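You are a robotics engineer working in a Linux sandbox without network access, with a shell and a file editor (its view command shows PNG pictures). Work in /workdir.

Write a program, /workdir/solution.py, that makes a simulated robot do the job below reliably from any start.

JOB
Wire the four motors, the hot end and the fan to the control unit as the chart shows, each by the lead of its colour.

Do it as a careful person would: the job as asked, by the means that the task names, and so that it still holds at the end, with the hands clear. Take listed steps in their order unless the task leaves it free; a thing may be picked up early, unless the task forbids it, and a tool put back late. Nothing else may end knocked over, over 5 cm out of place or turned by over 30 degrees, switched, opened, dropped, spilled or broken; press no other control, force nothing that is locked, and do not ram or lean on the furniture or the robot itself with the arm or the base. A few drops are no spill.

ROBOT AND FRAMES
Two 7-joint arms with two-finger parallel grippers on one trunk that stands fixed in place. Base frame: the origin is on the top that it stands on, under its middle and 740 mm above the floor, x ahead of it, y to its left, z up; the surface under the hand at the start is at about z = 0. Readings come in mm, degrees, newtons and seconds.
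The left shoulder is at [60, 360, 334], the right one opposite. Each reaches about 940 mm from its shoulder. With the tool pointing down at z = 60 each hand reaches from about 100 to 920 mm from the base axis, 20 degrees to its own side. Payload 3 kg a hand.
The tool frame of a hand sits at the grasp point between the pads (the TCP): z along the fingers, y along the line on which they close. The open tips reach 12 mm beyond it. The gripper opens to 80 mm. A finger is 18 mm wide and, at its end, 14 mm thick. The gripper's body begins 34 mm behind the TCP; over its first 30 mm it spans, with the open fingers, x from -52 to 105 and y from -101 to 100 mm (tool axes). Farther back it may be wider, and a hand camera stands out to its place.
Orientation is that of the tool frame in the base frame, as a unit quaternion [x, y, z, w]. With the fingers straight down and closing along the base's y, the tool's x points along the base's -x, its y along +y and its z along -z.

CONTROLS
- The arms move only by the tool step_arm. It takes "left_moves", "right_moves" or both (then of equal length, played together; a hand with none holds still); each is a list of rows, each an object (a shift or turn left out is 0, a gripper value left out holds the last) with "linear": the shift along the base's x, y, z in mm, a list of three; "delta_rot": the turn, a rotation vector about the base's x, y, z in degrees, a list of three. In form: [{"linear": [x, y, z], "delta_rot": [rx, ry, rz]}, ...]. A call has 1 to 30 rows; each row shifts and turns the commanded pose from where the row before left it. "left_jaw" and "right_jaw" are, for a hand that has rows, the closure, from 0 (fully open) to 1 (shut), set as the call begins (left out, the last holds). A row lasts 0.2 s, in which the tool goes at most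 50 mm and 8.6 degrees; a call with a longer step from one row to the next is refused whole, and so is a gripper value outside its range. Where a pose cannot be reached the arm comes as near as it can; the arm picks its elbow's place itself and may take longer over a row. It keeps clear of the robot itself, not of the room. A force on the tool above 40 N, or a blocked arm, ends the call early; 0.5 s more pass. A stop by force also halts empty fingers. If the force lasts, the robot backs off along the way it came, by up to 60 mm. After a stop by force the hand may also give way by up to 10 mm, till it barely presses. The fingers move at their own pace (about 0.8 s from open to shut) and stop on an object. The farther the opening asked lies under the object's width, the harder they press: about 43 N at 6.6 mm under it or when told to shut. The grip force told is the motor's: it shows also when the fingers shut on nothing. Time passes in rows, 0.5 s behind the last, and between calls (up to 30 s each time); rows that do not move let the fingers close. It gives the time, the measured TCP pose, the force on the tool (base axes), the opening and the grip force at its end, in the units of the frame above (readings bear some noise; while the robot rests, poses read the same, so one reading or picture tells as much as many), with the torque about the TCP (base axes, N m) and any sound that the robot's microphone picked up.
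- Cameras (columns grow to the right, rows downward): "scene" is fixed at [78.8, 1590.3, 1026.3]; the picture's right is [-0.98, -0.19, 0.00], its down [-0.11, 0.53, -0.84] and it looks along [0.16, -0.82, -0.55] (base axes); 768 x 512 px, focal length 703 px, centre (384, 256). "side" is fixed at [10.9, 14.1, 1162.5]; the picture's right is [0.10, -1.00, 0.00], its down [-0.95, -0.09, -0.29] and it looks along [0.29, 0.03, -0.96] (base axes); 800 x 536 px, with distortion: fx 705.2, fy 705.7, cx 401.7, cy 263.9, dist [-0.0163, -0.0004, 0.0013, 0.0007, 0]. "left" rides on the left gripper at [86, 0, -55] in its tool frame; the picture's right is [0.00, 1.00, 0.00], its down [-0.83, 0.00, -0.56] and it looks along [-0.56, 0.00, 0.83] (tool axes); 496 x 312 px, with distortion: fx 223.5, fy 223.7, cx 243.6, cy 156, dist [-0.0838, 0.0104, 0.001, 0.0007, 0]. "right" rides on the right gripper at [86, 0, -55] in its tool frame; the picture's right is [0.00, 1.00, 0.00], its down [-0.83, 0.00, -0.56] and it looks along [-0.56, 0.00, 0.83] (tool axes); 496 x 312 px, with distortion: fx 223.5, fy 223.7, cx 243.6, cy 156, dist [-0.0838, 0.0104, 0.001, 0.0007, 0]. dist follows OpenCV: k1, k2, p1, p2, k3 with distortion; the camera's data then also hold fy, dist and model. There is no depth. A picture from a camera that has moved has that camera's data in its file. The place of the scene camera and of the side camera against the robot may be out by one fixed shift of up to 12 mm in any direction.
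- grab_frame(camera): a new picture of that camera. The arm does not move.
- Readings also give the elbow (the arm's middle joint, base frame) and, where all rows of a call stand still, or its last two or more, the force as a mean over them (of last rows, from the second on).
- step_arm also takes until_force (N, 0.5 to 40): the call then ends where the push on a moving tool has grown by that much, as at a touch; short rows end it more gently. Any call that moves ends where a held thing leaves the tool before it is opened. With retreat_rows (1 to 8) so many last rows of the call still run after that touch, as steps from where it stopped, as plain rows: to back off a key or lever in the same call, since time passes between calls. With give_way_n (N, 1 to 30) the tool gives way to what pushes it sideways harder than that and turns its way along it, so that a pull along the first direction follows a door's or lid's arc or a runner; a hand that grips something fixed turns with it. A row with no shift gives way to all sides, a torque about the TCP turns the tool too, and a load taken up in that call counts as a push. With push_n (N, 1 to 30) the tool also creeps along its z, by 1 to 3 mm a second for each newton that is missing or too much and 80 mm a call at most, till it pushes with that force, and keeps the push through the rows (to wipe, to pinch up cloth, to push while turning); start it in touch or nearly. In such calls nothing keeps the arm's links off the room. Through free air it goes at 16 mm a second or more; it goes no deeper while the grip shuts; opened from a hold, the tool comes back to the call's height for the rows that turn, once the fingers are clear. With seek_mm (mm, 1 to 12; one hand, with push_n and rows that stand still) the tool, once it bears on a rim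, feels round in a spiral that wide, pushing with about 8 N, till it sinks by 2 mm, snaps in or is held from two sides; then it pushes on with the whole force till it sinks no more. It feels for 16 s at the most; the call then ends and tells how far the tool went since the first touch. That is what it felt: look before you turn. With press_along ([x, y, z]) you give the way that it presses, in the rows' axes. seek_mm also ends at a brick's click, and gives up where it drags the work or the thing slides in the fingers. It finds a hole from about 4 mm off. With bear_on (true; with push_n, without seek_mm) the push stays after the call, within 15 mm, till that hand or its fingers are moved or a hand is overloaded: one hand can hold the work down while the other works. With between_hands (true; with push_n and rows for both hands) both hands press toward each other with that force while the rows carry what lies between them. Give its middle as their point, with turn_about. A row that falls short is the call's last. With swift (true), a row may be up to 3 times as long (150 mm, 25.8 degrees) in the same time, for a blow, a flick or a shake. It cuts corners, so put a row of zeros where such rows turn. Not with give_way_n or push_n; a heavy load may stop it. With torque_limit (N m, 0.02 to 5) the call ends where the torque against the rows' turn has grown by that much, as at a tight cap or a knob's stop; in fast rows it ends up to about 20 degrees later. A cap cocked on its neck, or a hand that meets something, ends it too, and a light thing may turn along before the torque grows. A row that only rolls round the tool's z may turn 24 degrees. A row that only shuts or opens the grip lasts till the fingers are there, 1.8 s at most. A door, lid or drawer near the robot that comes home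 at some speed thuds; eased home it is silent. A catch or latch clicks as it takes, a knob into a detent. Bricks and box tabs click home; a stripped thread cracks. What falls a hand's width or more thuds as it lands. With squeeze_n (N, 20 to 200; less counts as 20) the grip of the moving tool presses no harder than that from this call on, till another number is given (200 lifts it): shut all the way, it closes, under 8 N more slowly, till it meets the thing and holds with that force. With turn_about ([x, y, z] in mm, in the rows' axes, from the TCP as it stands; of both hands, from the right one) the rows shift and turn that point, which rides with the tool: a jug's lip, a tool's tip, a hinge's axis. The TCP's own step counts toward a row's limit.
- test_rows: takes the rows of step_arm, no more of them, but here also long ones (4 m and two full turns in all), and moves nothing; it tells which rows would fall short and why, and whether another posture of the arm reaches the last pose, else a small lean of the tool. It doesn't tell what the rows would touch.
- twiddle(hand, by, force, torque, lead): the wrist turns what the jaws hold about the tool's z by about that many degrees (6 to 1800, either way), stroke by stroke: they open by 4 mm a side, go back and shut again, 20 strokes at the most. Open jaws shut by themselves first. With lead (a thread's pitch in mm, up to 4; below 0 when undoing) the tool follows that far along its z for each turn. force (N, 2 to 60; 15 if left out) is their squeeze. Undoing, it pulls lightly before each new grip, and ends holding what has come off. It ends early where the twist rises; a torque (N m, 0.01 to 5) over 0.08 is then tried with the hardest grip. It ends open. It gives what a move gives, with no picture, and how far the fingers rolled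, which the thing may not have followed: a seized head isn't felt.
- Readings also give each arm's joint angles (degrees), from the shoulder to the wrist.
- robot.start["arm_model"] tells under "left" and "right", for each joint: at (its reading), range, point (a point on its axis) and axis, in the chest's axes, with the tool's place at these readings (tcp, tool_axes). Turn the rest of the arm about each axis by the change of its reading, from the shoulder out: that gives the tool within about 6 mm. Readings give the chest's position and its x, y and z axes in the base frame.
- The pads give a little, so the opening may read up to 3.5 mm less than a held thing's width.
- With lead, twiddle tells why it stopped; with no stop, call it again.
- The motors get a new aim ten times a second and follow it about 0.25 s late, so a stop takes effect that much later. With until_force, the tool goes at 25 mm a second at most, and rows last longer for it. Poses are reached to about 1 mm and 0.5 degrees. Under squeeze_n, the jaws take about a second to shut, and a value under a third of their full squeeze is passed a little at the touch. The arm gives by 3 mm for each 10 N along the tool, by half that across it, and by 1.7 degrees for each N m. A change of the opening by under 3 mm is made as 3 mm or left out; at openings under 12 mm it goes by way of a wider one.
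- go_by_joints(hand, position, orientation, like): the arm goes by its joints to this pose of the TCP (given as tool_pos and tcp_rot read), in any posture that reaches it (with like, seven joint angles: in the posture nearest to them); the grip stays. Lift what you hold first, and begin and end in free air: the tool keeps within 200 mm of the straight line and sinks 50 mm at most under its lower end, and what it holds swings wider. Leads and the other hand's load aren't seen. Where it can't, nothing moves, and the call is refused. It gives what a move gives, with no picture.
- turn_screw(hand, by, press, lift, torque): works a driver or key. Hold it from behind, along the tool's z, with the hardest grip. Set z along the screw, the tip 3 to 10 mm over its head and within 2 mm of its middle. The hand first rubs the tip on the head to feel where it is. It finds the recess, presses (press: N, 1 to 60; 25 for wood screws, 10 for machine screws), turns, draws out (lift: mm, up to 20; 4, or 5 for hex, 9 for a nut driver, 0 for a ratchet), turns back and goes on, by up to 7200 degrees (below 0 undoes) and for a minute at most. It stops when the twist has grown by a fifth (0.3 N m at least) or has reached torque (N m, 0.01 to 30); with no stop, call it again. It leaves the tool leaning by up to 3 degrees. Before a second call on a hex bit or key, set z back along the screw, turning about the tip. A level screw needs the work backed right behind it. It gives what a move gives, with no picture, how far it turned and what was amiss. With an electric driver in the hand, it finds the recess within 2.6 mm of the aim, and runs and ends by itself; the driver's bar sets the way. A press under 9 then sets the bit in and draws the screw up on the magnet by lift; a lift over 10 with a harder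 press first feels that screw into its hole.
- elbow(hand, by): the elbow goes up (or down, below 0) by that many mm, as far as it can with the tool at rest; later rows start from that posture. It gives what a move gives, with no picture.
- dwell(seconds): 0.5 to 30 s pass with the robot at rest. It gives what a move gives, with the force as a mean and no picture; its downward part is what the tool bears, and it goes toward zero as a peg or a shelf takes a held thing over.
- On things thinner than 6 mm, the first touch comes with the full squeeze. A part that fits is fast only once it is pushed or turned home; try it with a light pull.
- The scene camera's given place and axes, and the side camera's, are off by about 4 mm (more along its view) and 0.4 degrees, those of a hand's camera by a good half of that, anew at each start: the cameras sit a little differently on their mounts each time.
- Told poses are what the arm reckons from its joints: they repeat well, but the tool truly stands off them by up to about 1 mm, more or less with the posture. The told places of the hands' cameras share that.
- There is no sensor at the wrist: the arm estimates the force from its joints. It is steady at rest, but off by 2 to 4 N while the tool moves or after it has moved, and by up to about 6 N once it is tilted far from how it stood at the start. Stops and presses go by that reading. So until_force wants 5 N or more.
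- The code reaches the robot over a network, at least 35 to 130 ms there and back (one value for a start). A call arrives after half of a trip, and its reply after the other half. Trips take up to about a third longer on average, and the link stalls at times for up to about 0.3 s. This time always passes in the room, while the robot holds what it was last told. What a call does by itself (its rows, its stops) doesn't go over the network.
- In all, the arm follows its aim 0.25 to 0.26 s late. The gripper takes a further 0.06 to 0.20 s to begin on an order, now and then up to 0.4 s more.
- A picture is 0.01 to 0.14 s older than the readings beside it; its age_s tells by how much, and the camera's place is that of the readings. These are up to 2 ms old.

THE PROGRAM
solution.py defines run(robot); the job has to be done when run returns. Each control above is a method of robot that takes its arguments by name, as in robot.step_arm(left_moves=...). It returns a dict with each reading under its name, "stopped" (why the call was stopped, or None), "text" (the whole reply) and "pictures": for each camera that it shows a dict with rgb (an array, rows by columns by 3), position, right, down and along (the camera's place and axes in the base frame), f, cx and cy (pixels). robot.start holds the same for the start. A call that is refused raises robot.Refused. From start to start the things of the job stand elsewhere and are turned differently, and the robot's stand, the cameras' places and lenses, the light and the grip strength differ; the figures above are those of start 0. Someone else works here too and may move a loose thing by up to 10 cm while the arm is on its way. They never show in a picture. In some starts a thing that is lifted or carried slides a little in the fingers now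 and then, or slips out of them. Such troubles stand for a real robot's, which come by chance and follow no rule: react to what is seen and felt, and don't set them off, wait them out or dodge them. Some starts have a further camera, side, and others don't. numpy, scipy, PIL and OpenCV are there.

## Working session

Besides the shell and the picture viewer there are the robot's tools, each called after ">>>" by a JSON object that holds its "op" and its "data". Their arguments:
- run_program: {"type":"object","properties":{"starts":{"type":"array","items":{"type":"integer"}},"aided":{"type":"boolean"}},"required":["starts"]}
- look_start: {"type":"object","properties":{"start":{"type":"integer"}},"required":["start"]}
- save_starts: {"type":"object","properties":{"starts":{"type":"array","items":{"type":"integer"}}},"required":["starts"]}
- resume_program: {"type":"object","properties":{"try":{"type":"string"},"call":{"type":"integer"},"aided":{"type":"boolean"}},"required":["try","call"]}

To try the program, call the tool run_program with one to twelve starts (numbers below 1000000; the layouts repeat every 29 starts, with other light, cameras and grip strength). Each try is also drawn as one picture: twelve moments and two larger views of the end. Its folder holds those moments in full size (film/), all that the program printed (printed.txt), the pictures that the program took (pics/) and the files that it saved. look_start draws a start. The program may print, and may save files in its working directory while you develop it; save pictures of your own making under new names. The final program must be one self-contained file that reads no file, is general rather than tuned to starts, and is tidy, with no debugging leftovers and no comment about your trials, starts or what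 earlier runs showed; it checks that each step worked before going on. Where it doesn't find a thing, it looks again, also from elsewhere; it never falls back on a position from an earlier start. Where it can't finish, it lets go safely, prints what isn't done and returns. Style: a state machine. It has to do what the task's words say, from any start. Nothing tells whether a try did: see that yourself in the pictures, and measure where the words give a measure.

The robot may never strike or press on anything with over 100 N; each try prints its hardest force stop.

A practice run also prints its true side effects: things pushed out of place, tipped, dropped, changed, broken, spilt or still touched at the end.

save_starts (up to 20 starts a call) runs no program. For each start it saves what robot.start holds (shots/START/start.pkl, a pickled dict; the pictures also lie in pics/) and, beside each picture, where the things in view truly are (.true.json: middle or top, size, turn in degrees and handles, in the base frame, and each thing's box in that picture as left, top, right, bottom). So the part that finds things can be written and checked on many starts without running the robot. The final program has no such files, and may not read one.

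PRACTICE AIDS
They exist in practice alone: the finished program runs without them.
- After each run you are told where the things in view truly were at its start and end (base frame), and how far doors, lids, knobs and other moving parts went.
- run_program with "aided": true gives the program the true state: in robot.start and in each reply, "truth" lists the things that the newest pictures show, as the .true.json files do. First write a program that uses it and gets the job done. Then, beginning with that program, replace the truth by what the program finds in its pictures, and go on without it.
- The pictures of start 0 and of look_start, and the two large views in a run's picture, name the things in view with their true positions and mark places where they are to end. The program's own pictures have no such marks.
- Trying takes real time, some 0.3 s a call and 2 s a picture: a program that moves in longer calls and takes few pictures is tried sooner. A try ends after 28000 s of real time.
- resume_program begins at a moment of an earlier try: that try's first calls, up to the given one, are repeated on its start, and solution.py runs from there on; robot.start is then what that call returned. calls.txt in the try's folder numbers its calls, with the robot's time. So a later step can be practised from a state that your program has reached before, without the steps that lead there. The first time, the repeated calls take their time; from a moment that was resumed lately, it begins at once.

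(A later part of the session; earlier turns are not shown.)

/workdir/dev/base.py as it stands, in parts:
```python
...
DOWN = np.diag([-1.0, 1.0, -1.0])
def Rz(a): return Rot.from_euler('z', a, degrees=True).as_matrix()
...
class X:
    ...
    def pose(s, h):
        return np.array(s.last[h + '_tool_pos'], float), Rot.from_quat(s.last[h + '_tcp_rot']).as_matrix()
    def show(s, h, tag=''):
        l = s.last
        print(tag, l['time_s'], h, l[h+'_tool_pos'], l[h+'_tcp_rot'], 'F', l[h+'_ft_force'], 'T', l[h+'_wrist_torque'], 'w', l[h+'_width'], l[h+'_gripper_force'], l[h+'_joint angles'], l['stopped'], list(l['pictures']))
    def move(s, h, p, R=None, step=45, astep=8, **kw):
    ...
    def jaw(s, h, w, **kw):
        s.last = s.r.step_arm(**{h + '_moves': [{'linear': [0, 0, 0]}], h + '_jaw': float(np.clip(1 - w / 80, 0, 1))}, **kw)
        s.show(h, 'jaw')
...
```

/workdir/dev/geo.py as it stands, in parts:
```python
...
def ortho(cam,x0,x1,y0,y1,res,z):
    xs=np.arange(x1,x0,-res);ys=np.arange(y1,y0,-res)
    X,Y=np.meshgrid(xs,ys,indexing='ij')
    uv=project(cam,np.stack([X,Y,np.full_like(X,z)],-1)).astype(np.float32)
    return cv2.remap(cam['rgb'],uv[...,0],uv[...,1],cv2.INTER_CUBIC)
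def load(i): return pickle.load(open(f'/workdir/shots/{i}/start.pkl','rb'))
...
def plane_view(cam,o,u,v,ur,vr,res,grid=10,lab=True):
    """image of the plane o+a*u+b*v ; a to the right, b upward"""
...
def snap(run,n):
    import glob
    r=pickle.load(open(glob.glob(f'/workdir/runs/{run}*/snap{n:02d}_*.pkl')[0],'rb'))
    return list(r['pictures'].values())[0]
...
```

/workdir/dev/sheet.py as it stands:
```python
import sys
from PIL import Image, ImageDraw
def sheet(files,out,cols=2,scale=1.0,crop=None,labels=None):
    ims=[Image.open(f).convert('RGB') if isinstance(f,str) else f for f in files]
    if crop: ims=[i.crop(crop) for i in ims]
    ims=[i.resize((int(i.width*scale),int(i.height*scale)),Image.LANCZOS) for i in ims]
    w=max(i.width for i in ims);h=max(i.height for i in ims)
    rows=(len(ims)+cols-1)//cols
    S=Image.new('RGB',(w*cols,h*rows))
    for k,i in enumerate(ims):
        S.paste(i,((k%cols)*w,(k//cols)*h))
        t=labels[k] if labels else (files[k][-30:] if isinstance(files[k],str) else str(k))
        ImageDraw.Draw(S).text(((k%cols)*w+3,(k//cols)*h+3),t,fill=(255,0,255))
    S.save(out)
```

>>> {"op": "run_program", "data": {"starts": [0]}}

```text
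start 0: the program ran to its end; ended at 22 s after 21 calls; force stops 0; side effects: none; picture: runs/006_start0/film.png
truly, at the start (base frame, mm): red lead middle [380.0, 377.0, 3.0]; red plug middle [424.0, 200.0, 6.0], turned -166.0 degrees; red plug middle [328.0, 552.0, 6.0], turned 17.0 degrees; green lead middle [343.0, 344.0, 4.0]; green plug middle [296.0, 168.0, 6.0], turned 167.0 degrees; green plug middle [412.0, 513.0, 6.0], turned -26.0 degrees; blue lead middle [369.0, 210.0, 3.0]; blue plug middle [407.0, 31.0, 6.0], turned -168.0 degrees; blue plug middle [330.0, 389.0, 6.0], turned 13.0 degrees; yellow lead middle [223.0, -113.0, 3.0]; yellow plug middle [232.0, -296.0, 6.0], turned -177.0 degrees; yellow plug middle [214.0, 69.0, 6.0], turned 3.0 degrees; orange lead middle [411.0, -258.0, 3.0]; orange plug middle [382.0, -439.0, 6.0], turned 171.0 degrees; orange plug middle [442.0, -77.0, 6.0], turned -7.0 degrees; purple lead middle [448.0, -275.0, 4.0]
truly, at the end (base frame, mm): red lead middle [380.0, 377.0, 3.0]; red plug middle [424.0, 200.0, 6.0], turned -166.0 degrees; red plug middle [328.0, 552.0, 6.0], turned 17.0 degrees; green lead middle [343.0, 344.0, 4.0]; green plug middle [296.0, 168.0, 6.0], turned 167.0 degrees; green plug middle [412.0, 513.0, 6.0], turned -26.0 degrees; blue lead middle [369.0, 210.0, 3.0]; blue plug middle [407.0, 31.0, 6.0], turned -168.0 degrees; blue plug middle [330.0, 389.0, 6.0], turned 13.0 degrees; yellow lead middle [223.0, -113.0, 3.0]; yellow plug middle [232.0, -296.0, 6.0], turned -177.0 degrees; yellow plug middle [214.0, 69.0, 6.0], turned 3.0 degrees; orange lead middle [411.0, -258.0, 3.0]; orange plug middle [382.0, -439.0, 6.0], turned 171.0 degrees; orange plug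 middle [442.0, -77.0, 6.0], turned -7.0 degrees; purple lead middle [448.0, -275.0, 4.0]
move 1.6 right [449.8, -300.3, 399.5] [0.0, 1.0, 0.001, 0.003] F [1.9, 0.8, 0.1] T [0.08, 0.15, 0.2] w 79.9 0.1 [8.5, -29.8, 0.2, 138.2, 0.2, 71.3, 8.5] None []
move 3.1 left [449.3, 99.8, 400.6] [0.0, 1.0, 0.001, 0.001] F [0.6, -0.2, 1.3] T [0.04, 0.06, -0.09] w 79.9 0.0 [17.3, -16.8, 14.9, 126.0, 4.4, 70.2, 30.1] None []
 5.5 right [453.7, -129.0, 448.8] [-0.582, 0.729, 0.269, 0.241] F [0.7, 0.9, 0.3] T [-0.25, 0.0, 0.12] w 79.9 0.1 [58.3, -35.4, -33.5, 140.2, 22.9, 50.2, -62.6] stopped (right hand): the arm was blocked; the commanded pose is now the measured one []
jaw 6.9 left [449.8, 100.1, 400.5] [0.0, 1.0, 0.0, 0.001] F [1.6, 0.0, 0.7] T [0.0, 0.06, 0.02] w 15.5 0.0 [17.3, -16.8, 14.8, 126.0, 4.5, 70.2, 29.9] None []
move 10.0 left [449.2, 60.7, 400.4] [0.707, 0.707, 0.0, 0.001] F [-0.8, 0.9, 0.5] T [-0.12, 0.09, -0.11] w 15.5 0.0 [27.7, -12.4, 9.0, 122.1, 2.1, 70.1, -54.1] None []
jaw 11.4 left [449.7, 60.4, 400.7] [0.708, 0.707, 0.001, 0.0] F [0.6, 1.4, 1.2] T [-0.29, 0.22, -0.02] w 79.9 0.0 [27.7, -12.3, 9.1, 121.9, 1.9, 70.2, -54.1] None []
move 16.8 left [449.6, 60.4, 400.1] [-0.706, 0.708, -0.003, 0.001] F [-0.2, 0.2, 0.0] T [-0.1, 0.09, -0.08] w 79.9 0.1 [113.2, -33.1, -63.1, 120.6, -30.1, 77.5, -208.7] None []
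jaw 18.2 left [449.6, 60.9, 400.2] [0.708, -0.706, 0.002, -0.001] F [-0.2, 0.4, 0.3] T [-0.06, 0.08, -0.11] w 15.8 0.0 [113.0, -33.0, -63.0, 120.6, -30.0, 77.4, -208.7] None []
move 19.2 left [450.5, 19.7, 440.5] [0.708, -0.707, -0.003, -0.003] F [0.0, -1.0, -0.2] T [0.04, 0.1, 0.06] w 15.8 0.1 [129.2, -36.6, -69.0, 109.5, -34.1, 86.5, -202.6] None []
jaw 20.2 left [450.3, 19.6, 440.6] [0.708, -0.706, -0.002, -0.002] F [-0.5, -1.3, -0.6] T [0.04, 0.04, 0.07] w 0.0 33.2 [129.1, -36.6, -69.0, 109.5, -34.1, 86.5, -202.7] None []
move 21.9 left [449.7, 47.4, 460.4] [-0.495, 0.869, -0.001, 0.0] F [-0.2, 0.1, 0.5] T [-0.01, 0.04, 0.18] w 0.0 33.1 [163.6, -92.3, -43.3, 104.5, -78.2, 135.4, -208.6] None []
```

```bash
cd /workdir; python3 -c "
import sys,glob; sys.path.insert(0,'dev')
from sheet import sheet; from geo import *
ims=[Image.fromarray(snap('006',i)['rgb'][::-1,::-1]) for i in (0,1,2,4,5,6)]
sheet(ims,'view/a.png',2,1.6)
"
```

```text
(no output)
```

View /workdir/view/a.png

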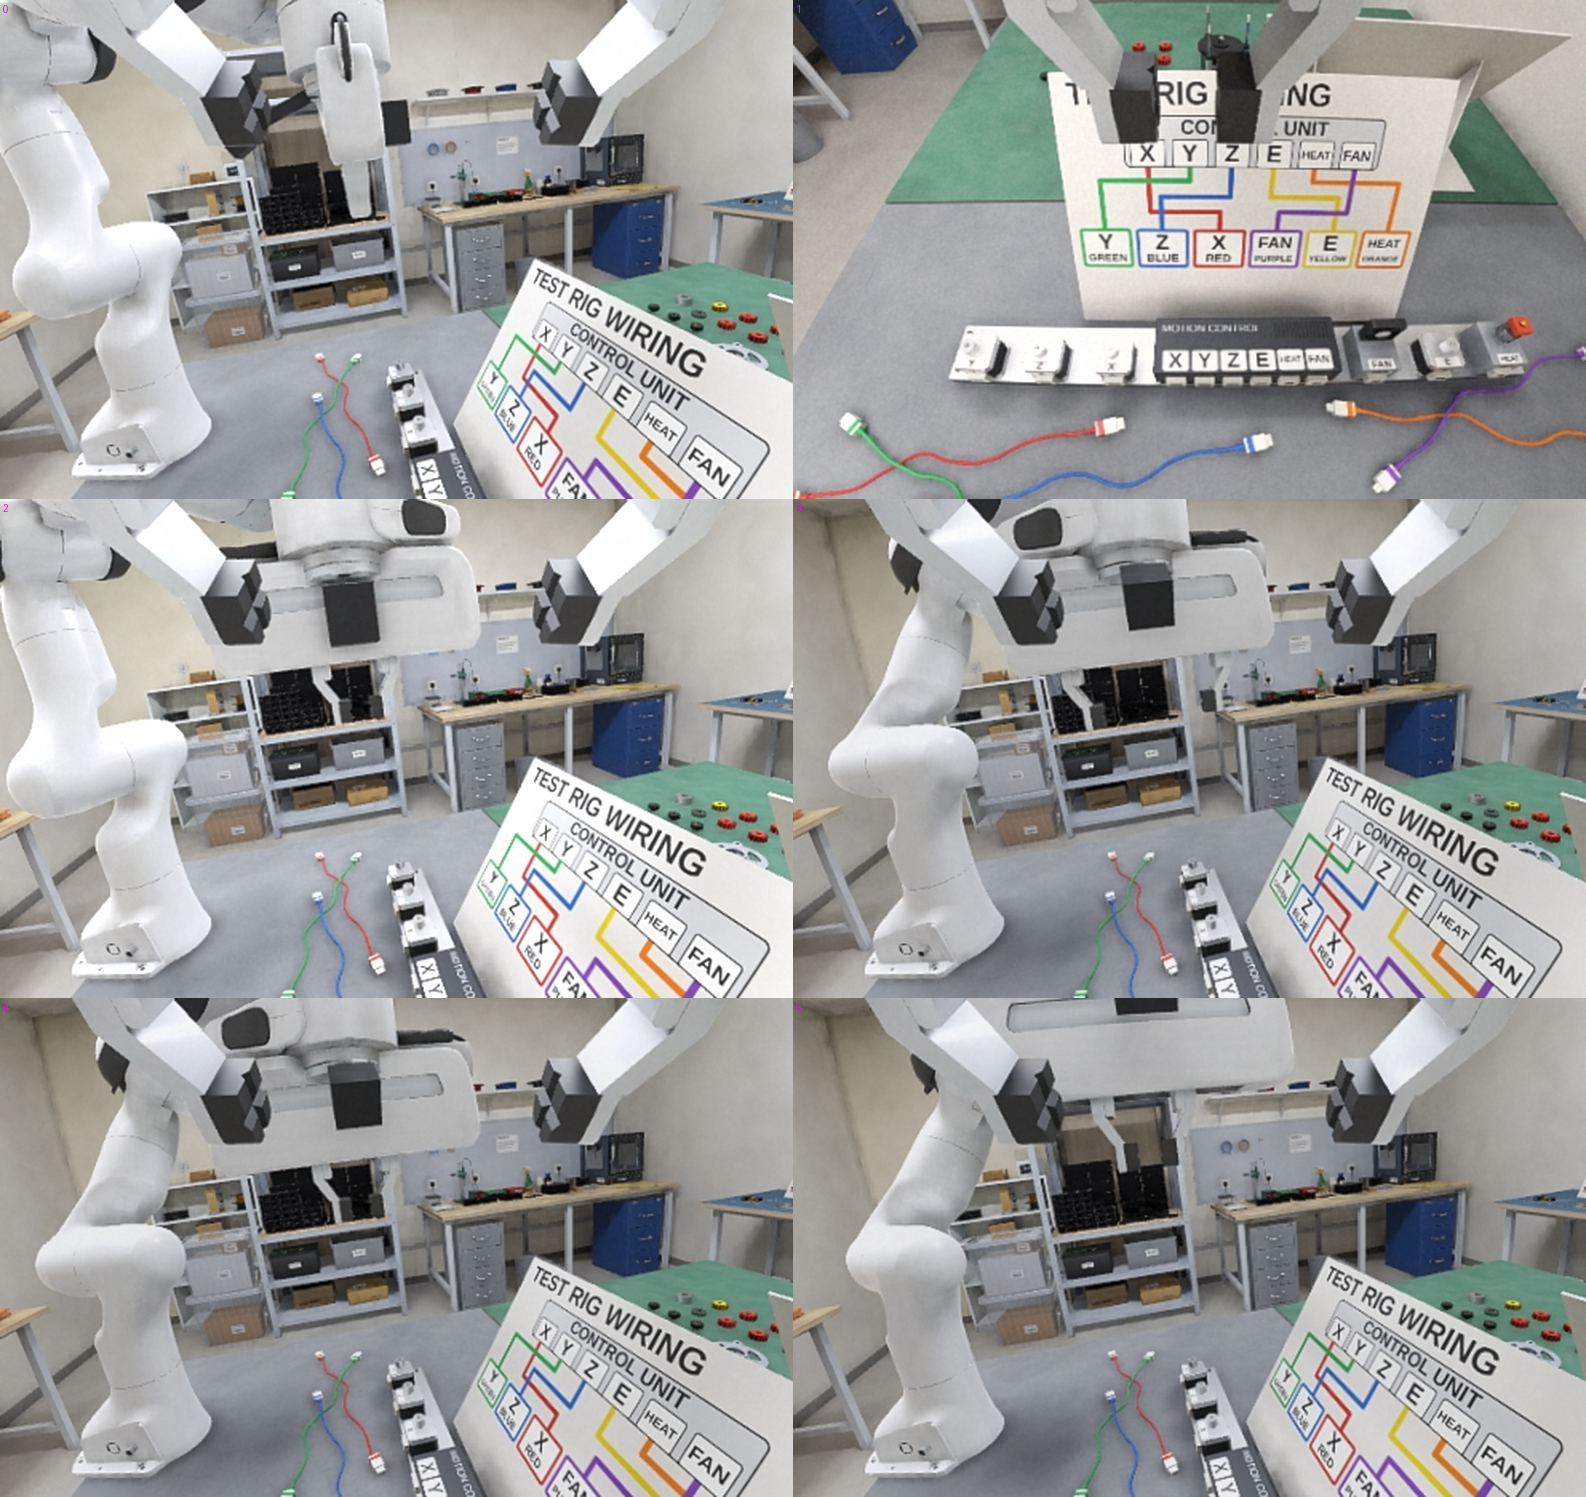

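```bash
cd /workdir; python3 -c "
import sys,glob; sys.path.insert(0,'dev')
from sheet import sheet; from geo import *
ims=[plane_view(snap('006',0),(449.8,100.1,400.5),(1,0,0),(0,0,1),(-120,80),(-30,170),0.38,20),
plane_view(snap('006',2),(449.2,60.7-52,400.4),(1,0,0),(0,0,1),(-110,90),(-30,170),0.38,20),
plane_view(snap('006',6),(450.5,19.7,440.5),(1,0,0),(0,0,1),(-50,50),(-30,70),0.19,10)]
sheet(ims,'view/a.png',3)
"
```

```text
(no output)
```

View /workdir/view/a.png

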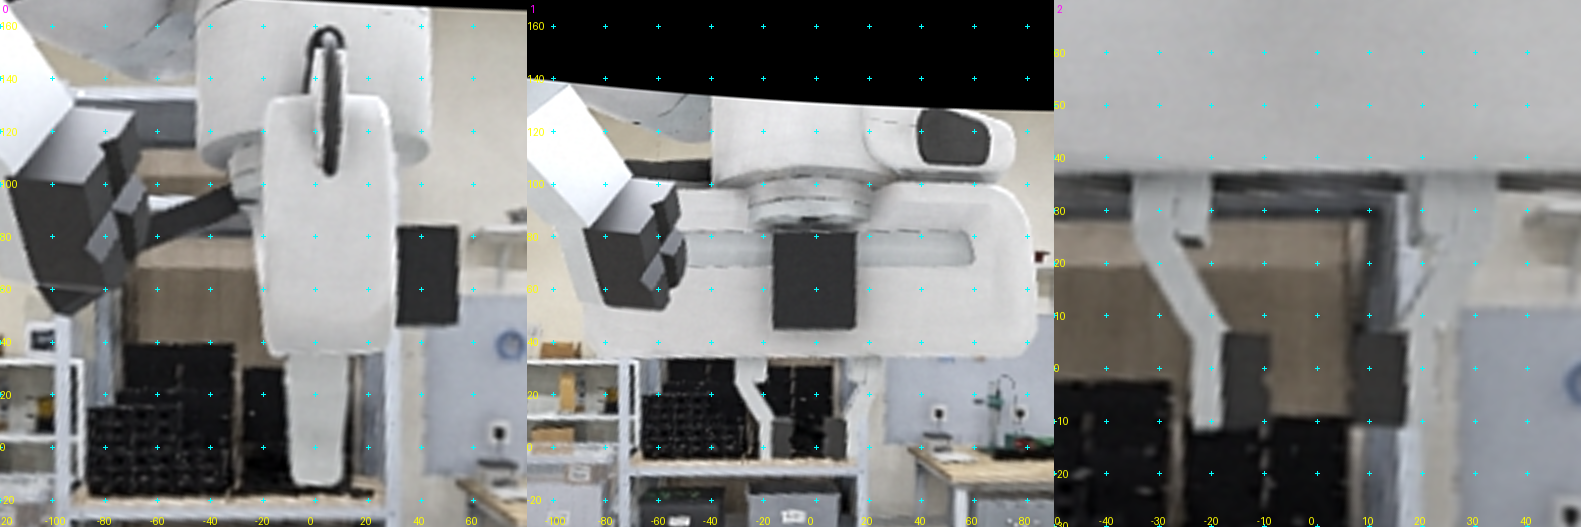

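```bash
cd /workdir; cat dev/base.py > solution.py; cat >> solution.py <<'E'
def run(robot):
    x = X(robot)
    x.move('left', [420, 400, 300], DOWN)
    x.move('right', [500, -230, 200], DOWN); x.snap('right')
    x.move('right', [560, -180, 170], DOWN); x.snap('right')
    x.move('right', [460, -270, 130], DOWN); x.snap('right')
    x.move('right', [460, -120, 130], DOWN); x.snap('right')
    x.move('right', [400, -120, 130], DOWN)
    # yellow plug pointing +y at 214,69
    R=Rz(93)@DOWN
    x.move('right', [214, 67, 100], R); x.jaw('right',32)
    x.move('right', [214, 67, 40], R); x.snap('right')
    x.move('right', [214, 67, 16], R); x.snap('right')
    x.jaw('right',0); x.snap('right')
    x.move('right', [214, 67, 100], R); x.snap('right'); x.snap('side')
    x.move('right', [320, 40, 100], Rz(45)@DOWN); x.snap('side')
    x.move('right', [425, 26, 80], DOWN); x.snap('side'); x.snap('right')
    x.move('right', [435, 26, 48], DOWN); x.snap('right')
    x.move('right', [435, 26, 48], DOWN)
    x.last=robot.step_arm(right_moves=[{'linear':[1,0,0]}]*15,until_force=6); x.show('right','touch'); print(x.last['text']); x.snap('right')
    x.last=robot.step_arm(right_moves=[{'linear':[0,0,0]}]*3,push_n=25,seek_mm=4,press_along=[1,0,0]); x.show('right','seek'); print(x.last['text']); x.snap('right')
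    x.jaw('right',22); x.snap('right')
    p,_=x.pose('right')
    x.move('right', p+[0,0,60], DOWN); x.snap('right')
    x.move('right', [400,-300,300], DOWN); x.snap('side')
E
```

```text
(no output)
```

>>> {"op": "run_program", "data": {"starts": [0], "aided": true}}

```text
start 0: the program ran to its end; ended at 34 s after 39 calls; force stops 0; side effects: none; picture: runs/007_start0/film.png
truly, at the start (base frame, mm): red lead middle [380.0, 377.0, 3.0]; red plug middle [424.0, 200.0, 6.0], turned -166.0 degrees; red plug middle [328.0, 552.0, 6.0], turned 17.0 degrees; green lead middle [343.0, 344.0, 4.0]; green plug middle [296.0, 168.0, 6.0], turned 167.0 degrees; green plug middle [412.0, 513.0, 6.0], turned -26.0 degrees; blue lead middle [369.0, 210.0, 3.0]; blue plug middle [407.0, 31.0, 6.0], turned -168.0 degrees; blue plug middle [330.0, 389.0, 6.0], turned 13.0 degrees; yellow lead middle [223.0, -113.0, 3.0]; yellow plug middle [232.0, -296.0, 6.0], turned -177.0 degrees; yellow plug middle [214.0, 69.0, 6.0], turned 3.0 degrees; orange lead middle [411.0, -258.0, 3.0]; orange plug middle [382.0, -439.0, 6.0], turned 171.0 degrees; orange plug middle [442.0, -77.0, 6.0], turned -7.0 degrees; purple lead middle [448.0, -275.0, 4.0]
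truly, at the end (base frame, mm): red lead middle [380.0, 377.0, 3.0]; red plug middle [424.0, 200.0, 6.0], turned -166.0 degrees; red plug middle [328.0, 552.0, 6.0], turned 17.0 degrees; green lead middle [343.0, 344.0, 4.0]; green plug middle [296.0, 168.0, 6.0], turned 167.0 degrees; green plug middle [412.0, 513.0, 6.0], turned -26.0 degrees; blue lead middle [369.0, 210.0, 3.0]; blue plug middle [407.0, 31.0, 6.0], turned -168.0 degrees; blue plug middle [330.0, 389.0, 6.0], turned 13.0 degrees; yellow lead middle [319.0, -73.0, 13.0]; yellow plug middle [239.0, -233.0, 6.0], turned 163.0 degrees; yellow plug middle [454.0, 24.0, 37.0], turned -90.0 degrees; orange lead middle [411.0, -258.0, 3.0]; orange plug middle [382.0, -439.0, 6.0], turned 171.0 degrees; orange plug middle [442.0, -77.0, 6.0], turned -7.0 degrees; purple lead middle [448.0, -275.0, 4.0]
, 56.9, -2.9]
left_elbow: [-33.1, 371.1, 646.8]
right_tool_pos: [443.5, 26.4, 47.4]
right_tcp_rot: [-0.001, 1.0, 0.002, 0.001]
right_ft_force: [-0.7, 0.1, 0.6]
right_wrist_torque: [-0.06, 0.02, 0.11]
right_width: 14.9
right_gripper_force: 43.0
right_joint angles: [36.8, 29.0, 7.5, 127.1, -8.9, 24.1, 51.3]
right_elbow: [234.1, -217.1, 570.9]
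right joints allow a turn about the tool's z of: [110.0, -300.0]
chest position: [-0.1, 0.1, 334.2]
chest axes: [[1.0, 0.0, 0.0], [0.0, 1.0, 0.0], [0.0, 0.0, 1.0]]
stopped in row 13 (right hand): the force on the tool changed by as much as was asked; the commanded pose now lies on the row's line, as far along as the tool got
seek 29.8 right [452.0, 24.5, 47.7] [0.001, 1.0, -0.004, -0.015] F [-0.6, -0.6, -0.5] T [-0.05, 0.05, 0.04] w 14.9 42.5 [35.1, 29.8, 8.4, 125.0, -7.5, 27.2, 49.3] stopped in row 3 (right hand): it sank and bears again, or is held from two sides; the commanded pose is now the measured one []
time_s: 29.8
left_tool_pos: [420.9, 399.8, 299.7]
left_tcp_rot: [0.0, 1.0, 0.0, 0.0]
left_ft_force: [0.1, -0.8, 1.1]
left_mean force: [0.14, -0.86, 1.11]
left_wrist_torque: [0.03, 0.15, -0.07]
left_width: 79.9
left_gripper_force: 0.0
left_joint angles: [0.8, -31.2, -6.9, 154.1, -4.3, 56.9, -2.9]
left_elbow: [-33.1, 371.1, 646.8]
right_tool_pos: [452.0, 24.5, 47.7]
right_tcp_rot: [0.001, 1.0, -0.004, -0.015]
right_ft_force: [-0.6, -0.6, -0.5]
right_mean force: [-10.41, -0.84, 1.76]
right_wrist_torque: [-0.05, 0.05, 0.04]
right_width: 14.9
right_gripper_force: 42.5
right_joint angles: [35.1, 29.8, 8.4, 125.0, -7.5, 27.2, 49.3]
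right_elbow: [240.0, -219.0, 568.0]
right joints allow a turn about the tool's z of: [110.0, -290.0]
the right tool went since the first touch: [8.1, -2.0, 0.5]
chest position: [-0.1, 0.1, 334.2]
chest axes: [[1.0, 0.0, 0.0], [0.0, 1.0, 0.0], [0.0, 0.0, 1.0]]
heard: snap
stopped in row 3 (right hand): it sank and bears again, or is held from two sides; the commanded pose is now the measured one
jaw 30.8 right [452.1, 24.5, 47.8] [0.001, 1.0, -0.004, -0.015] F [0.7, -0.2, -0.6] T [-0.07, 0.07, 0.03] w 22.1 0.0 [35.2, 29.8, 8.4, 125.0, -7.5, 27.2, 49.3] None []
move 31.8 right [451.4, 24.6, 107.5] [0.001, 1.0, -0.001, -0.001] F [1.6, -0.6, 0.8] T [-0.12, 0.15, 0.04] w 22.1 0.0 [34.7, 21.4, 9.4, 127.4, -6.4, 31.8, 49.0] None []
move 34.3 right [400.1, -300.8, 299.6] [0.0, 1.0, 0.001, -0.001] F [1.1, 0.4, -0.1] T [-0.04, 0.17, 0.02] w 22.1 0.0 [15.1, -34.7, -5.2, 156.7, -3.4, 58.0, 12.6] None []
```

```bash
cd /workdir; grep -E "^(move|jaw|touch|seek)" runs/007_start0/printed.txt | cut -c1-190 | sed -n 6,20p; ls runs/007_start0 | tr '\n' ' '; python3 -c "
import sys,glob; sys.path.insert(0,'dev')
from sheet import sheet; from geo import *
ims=[Image.fromarray(snap('007',i)['rgb'][::-1,::-1]) for i in (2,3,4,6,7,12,13,14,16)]
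sheet(ims,'view/a.png',3,1.15)
ims=[Image.fromarray(ortho(snap('007',i),100,600,-500,300,1,5)) for i in (8,9,10,17)]
sheet(ims,'view/b.png',2,0.8)
"
```

```text
move 8.9 right [400.0, -120.8, 129.8] [0.002, 1.0, 0.002, -0.003] F [1.3, 0.5, 0.5] T [-0.13, 0.17, 0.16] w 79.9 0.0 [21.2, 1.1, 13.8, 153.5, 0.2, 25.5, 35.0] None []
move 11.9 right [213.7, 68.0, 100.2] [0.727, -0.687, 0.002, -0.001] F [1.6, -0.9, 0.8] T [0.01, 0.12, 0.1] w 79.9 0.0 [36.9, 13.0, 30.7, 145.6, -17.0, 24.1, -10.6] None []
jaw 13.0 right [213.7, 67.9, 100.2] [0.726, -0.688, 0.001, -0.001] F [1.6, -0.8, 0.8] T [0.01, 0.13, 0.1] w 32.0 0.0 [36.8, 13.0, 30.8, 145.7, -16.9, 24.0, -10.6] None []
move 14.0 right [214.3, 66.6, 39.1] [0.726, -0.688, 0.001, 0.0] F [2.0, 0.7, 0.7] T [-0.13, 0.2, 0.08] w 32.0 0.0 [44.0, 23.5, 20.8, 143.1, -29.8, 16.9, -1.2] None []
move 14.8 right [214.2, 67.1, 16.8] [0.727, -0.687, 0.0, -0.001] F [1.4, 0.0, 1.2] T [-0.01, 0.06, 0.1] w 32.0 0.1 [47.0, 27.3, 17.1, 141.6, -33.2, 14.2, 1.5] None []
jaw 15.8 right [214.2, 67.2, 16.5] [0.727, -0.687, -0.003, -0.001] F [1.4, -0.6, 1.4] T [0.11, 0.04, 0.09] w 14.9 42.6 [46.8, 27.4, 17.2, 141.6, -33.1, 14.0, 1.3] None []
move 16.9 right [213.6, 67.1, 99.8] [0.725, -0.689, 0.001, 0.0] F [2.6, -0.5, -0.3] T [0.17, 0.28, 0.05] w 14.9 43.5 [35.2, 13.2, 32.3, 145.7, -17.6, 24.1, -9.9] None []
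move 18.8 right [320.8, 39.6, 99.8] [-0.382, 0.924, 0.002, -0.001] F [1.4, -0.3, -0.4] T [-0.08, 0.12, 0.06] w 14.9 42.9 [34.2, 14.6, 21.0, 141.7, -11.7, 25.0, 20.2] None []
move 20.8 right [425.0, 26.1, 80.7] [0.0, 1.0, -0.003, 0.002] F [0.0, 0.8, 0.3] T [0.03, -0.01, 0.12] w 14.9 43.1 [37.3, 22.9, 8.6, 130.6, -8.2, 27.0, 52.5] None []
move 21.6 right [435.0, 26.1, 47.9] [-0.001, 1.0, 0.001, -0.003] F [0.4, -0.4, 0.2] T [0.03, 0.08, 0.13] w 14.9 42.4 [36.8, 28.4, 8.0, 128.2, -8.5, 24.1, 51.6] None []
move 22.5 right [434.6, 26.0, 47.9] [-0.001, 1.0, 0.002, 0.001] F [0.8, -0.2, 0.1] T [0.03, 0.1, 0.13] w 14.9 43.1 [37.3, 28.3, 7.6, 128.6, -9.0, 23.4, 52.1] None []
touch 25.7 right [443.5, 26.4, 47.4] [-0.001, 1.0, 0.002, 0.001] F [-0.7, 0.1, 0.6] T [-0.06, 0.02, 0.11] w 14.9 43.0 [36.8, 29.0, 7.5, 127.1, -8.9, 24.1, 51.3] stopped in row 13 (right hand
seek 29.8 right [452.0, 24.5, 47.7] [0.001, 1.0, -0.004, -0.015] F [-0.6, -0.6, -0.5] T [-0.05, 0.05, 0.04] w 14.9 42.5 [35.1, 29.8, 8.4, 125.0, -7.5, 27.2, 49.3] stopped in row 3 (right han
jaw 30.8 right [452.1, 24.5, 47.8] [0.001, 1.0, -0.004, -0.015] F [0.7, -0.2, -0.6] T [-0.07, 0.07, 0.03] w 22.1 0.0 [35.2, 29.8, 8.4, 125.0, -7.5, 27.2, 49.3] None []
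move 31.8 right [451.4, 24.6, 107.5] [0.001, 1.0, -0.001, -0.001] F [1.6, -0.6, 0.8] T [-0.12, 0.15, 0.04] w 22.1 0.0 [34.7, 21.4, 9.4, 127.4, -6.4, 31.8, 49.0] None []
calls.txt film film.png pics printed.txt snap00_right.pkl snap01_right.pkl snap02_right.pkl snap03_right.pkl snap04_right.pkl snap05_right.pkl snap06_right.pkl snap07_right.pkl snap08_side.pkl snap09_side.pkl snap10_side.pkl snap11_right.pkl snap12_right.pkl snap13_right.pkl snap14_right.pkl snap15_right.pkl snap16_right.pkl snap17_side.pkl solution.py 
```

View /workdir/view/a.png

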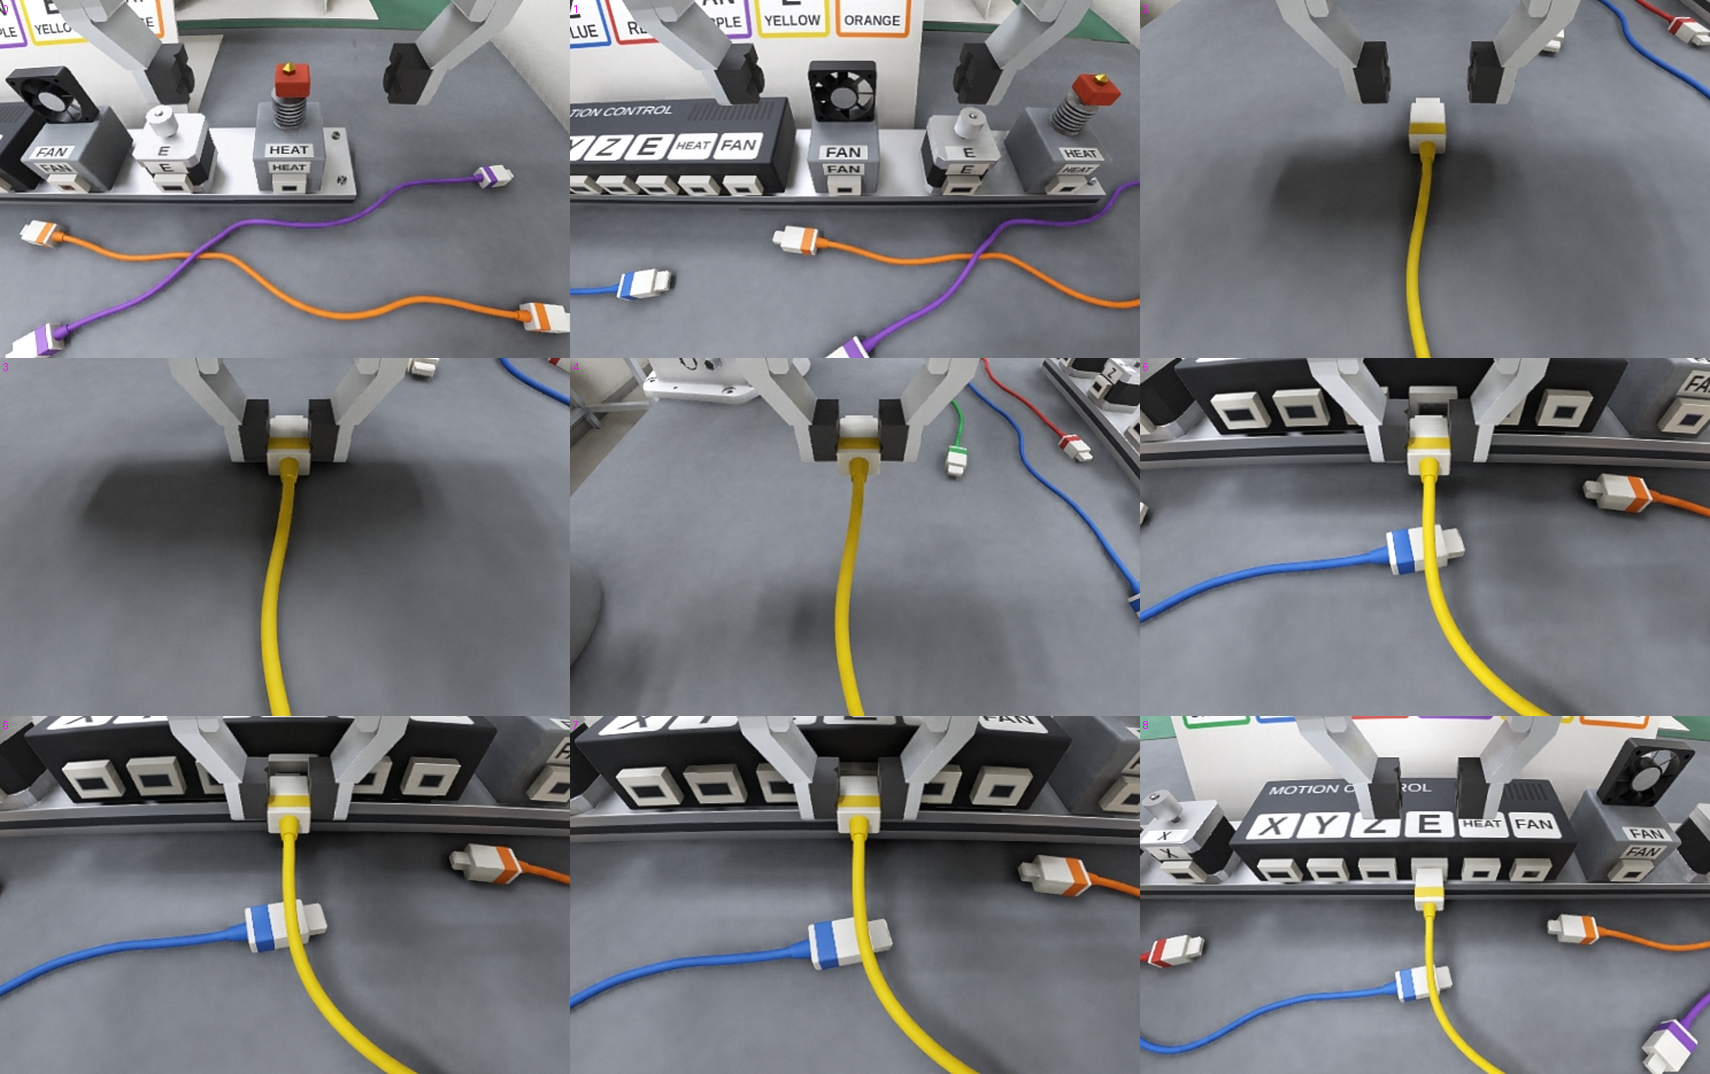

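View /workdir/view/b.png

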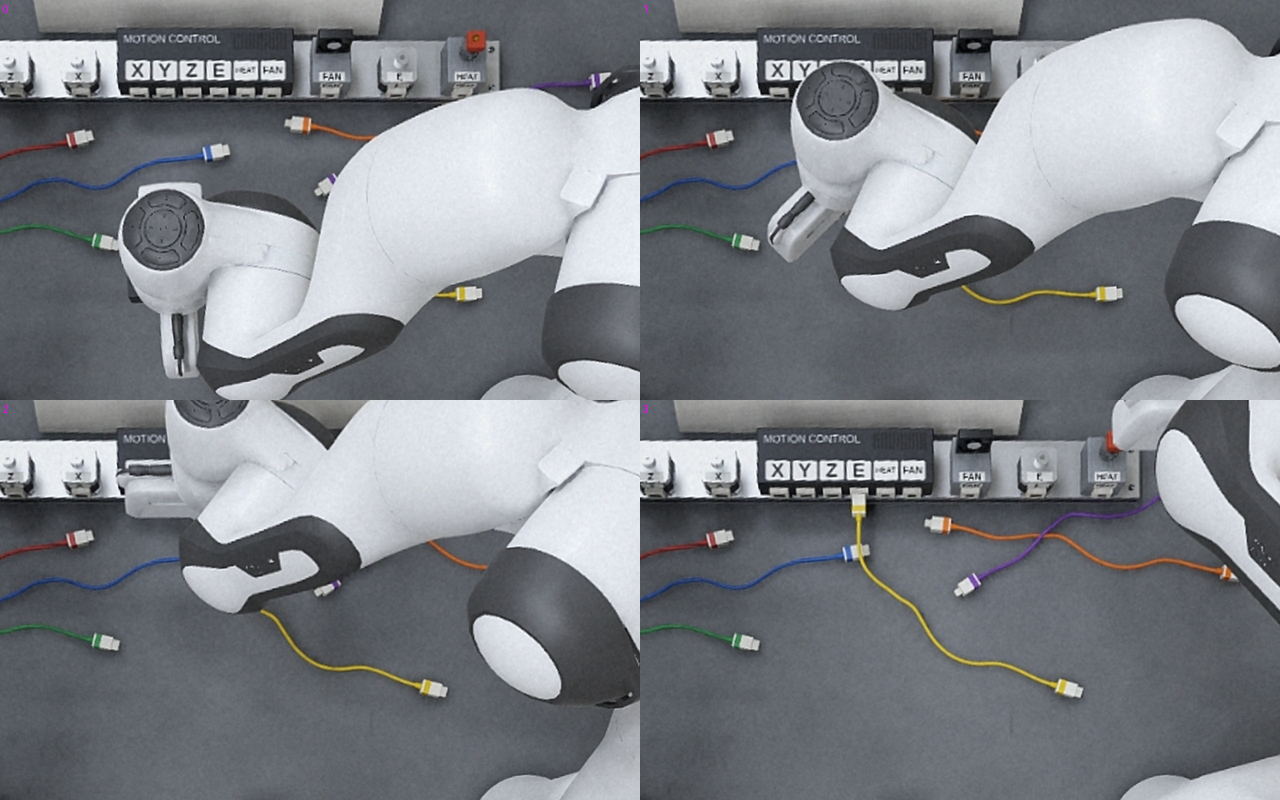

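```bash
cd /workdir; python3 -c "
import sys,glob; sys.path.insert(0,'dev')
from sheet import sheet; from geo import *
ims=[]
for i in (0,4,9,3):
    ims.append(plane_view(load(i)['pictures']['side'],(0,0,0),(0,-1,0),(1,0,0),(-750,850),(-150,900),2.0,100))
sheet(ims,'view/a.png',2,labels=['0','4','9','3'])
sheet([f'shots/{i}/pics/000_scene.png' for i in (6,28,2,11)],'view/b.png',2)
def f(k,x,y):
    x-=570*(k%3); y-=358*(k//3)
    return (snap('007',k+2),(495-(x+.5)/1.15+.5,311-(y+.5)/1.15+.5))
print('nozzle',tri([f(0,289,63),f(1,1102,74)]))
print('red front bottom left',tri([f(0,275,97),f(1,1081,106)]))
print('red front top left',tri([f(0,274,81),f(1,1085,90)]))
print('fan top front right',tri([f(0,83,76),f(1,876,68)]))
print('fan top front left',tri([f(0,6,80),f(1,808,68)]))
print('E pulley',tri([f(0,159,114),f(1,971,116)]))
print('E hole',tri([f(0,171,187),f(1,958,189)]))
print('HEAT hole',tri([f(0,289,187),f(1,1066,186)]))
"
```

```text
nozzle [ 509.13110989 -269.97039988  102.0183631 ]
red front bottom left [ 499.06777169 -261.65710057   85.47086835]
red front top left [ 504.01788111 -261.26805629   93.54113764]
fan top front right [ 523.56869372 -130.63008703   89.56218547]
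fan top front left [507.86795347 -90.53085414  99.74878192]
E pulley [ 494.87448584 -189.29631745   77.60922856]
E hole [ 467.82896924 -188.30553711   35.79708937]
HEAT hole [ 468.64211293 -269.90672567   36.39654797]
```

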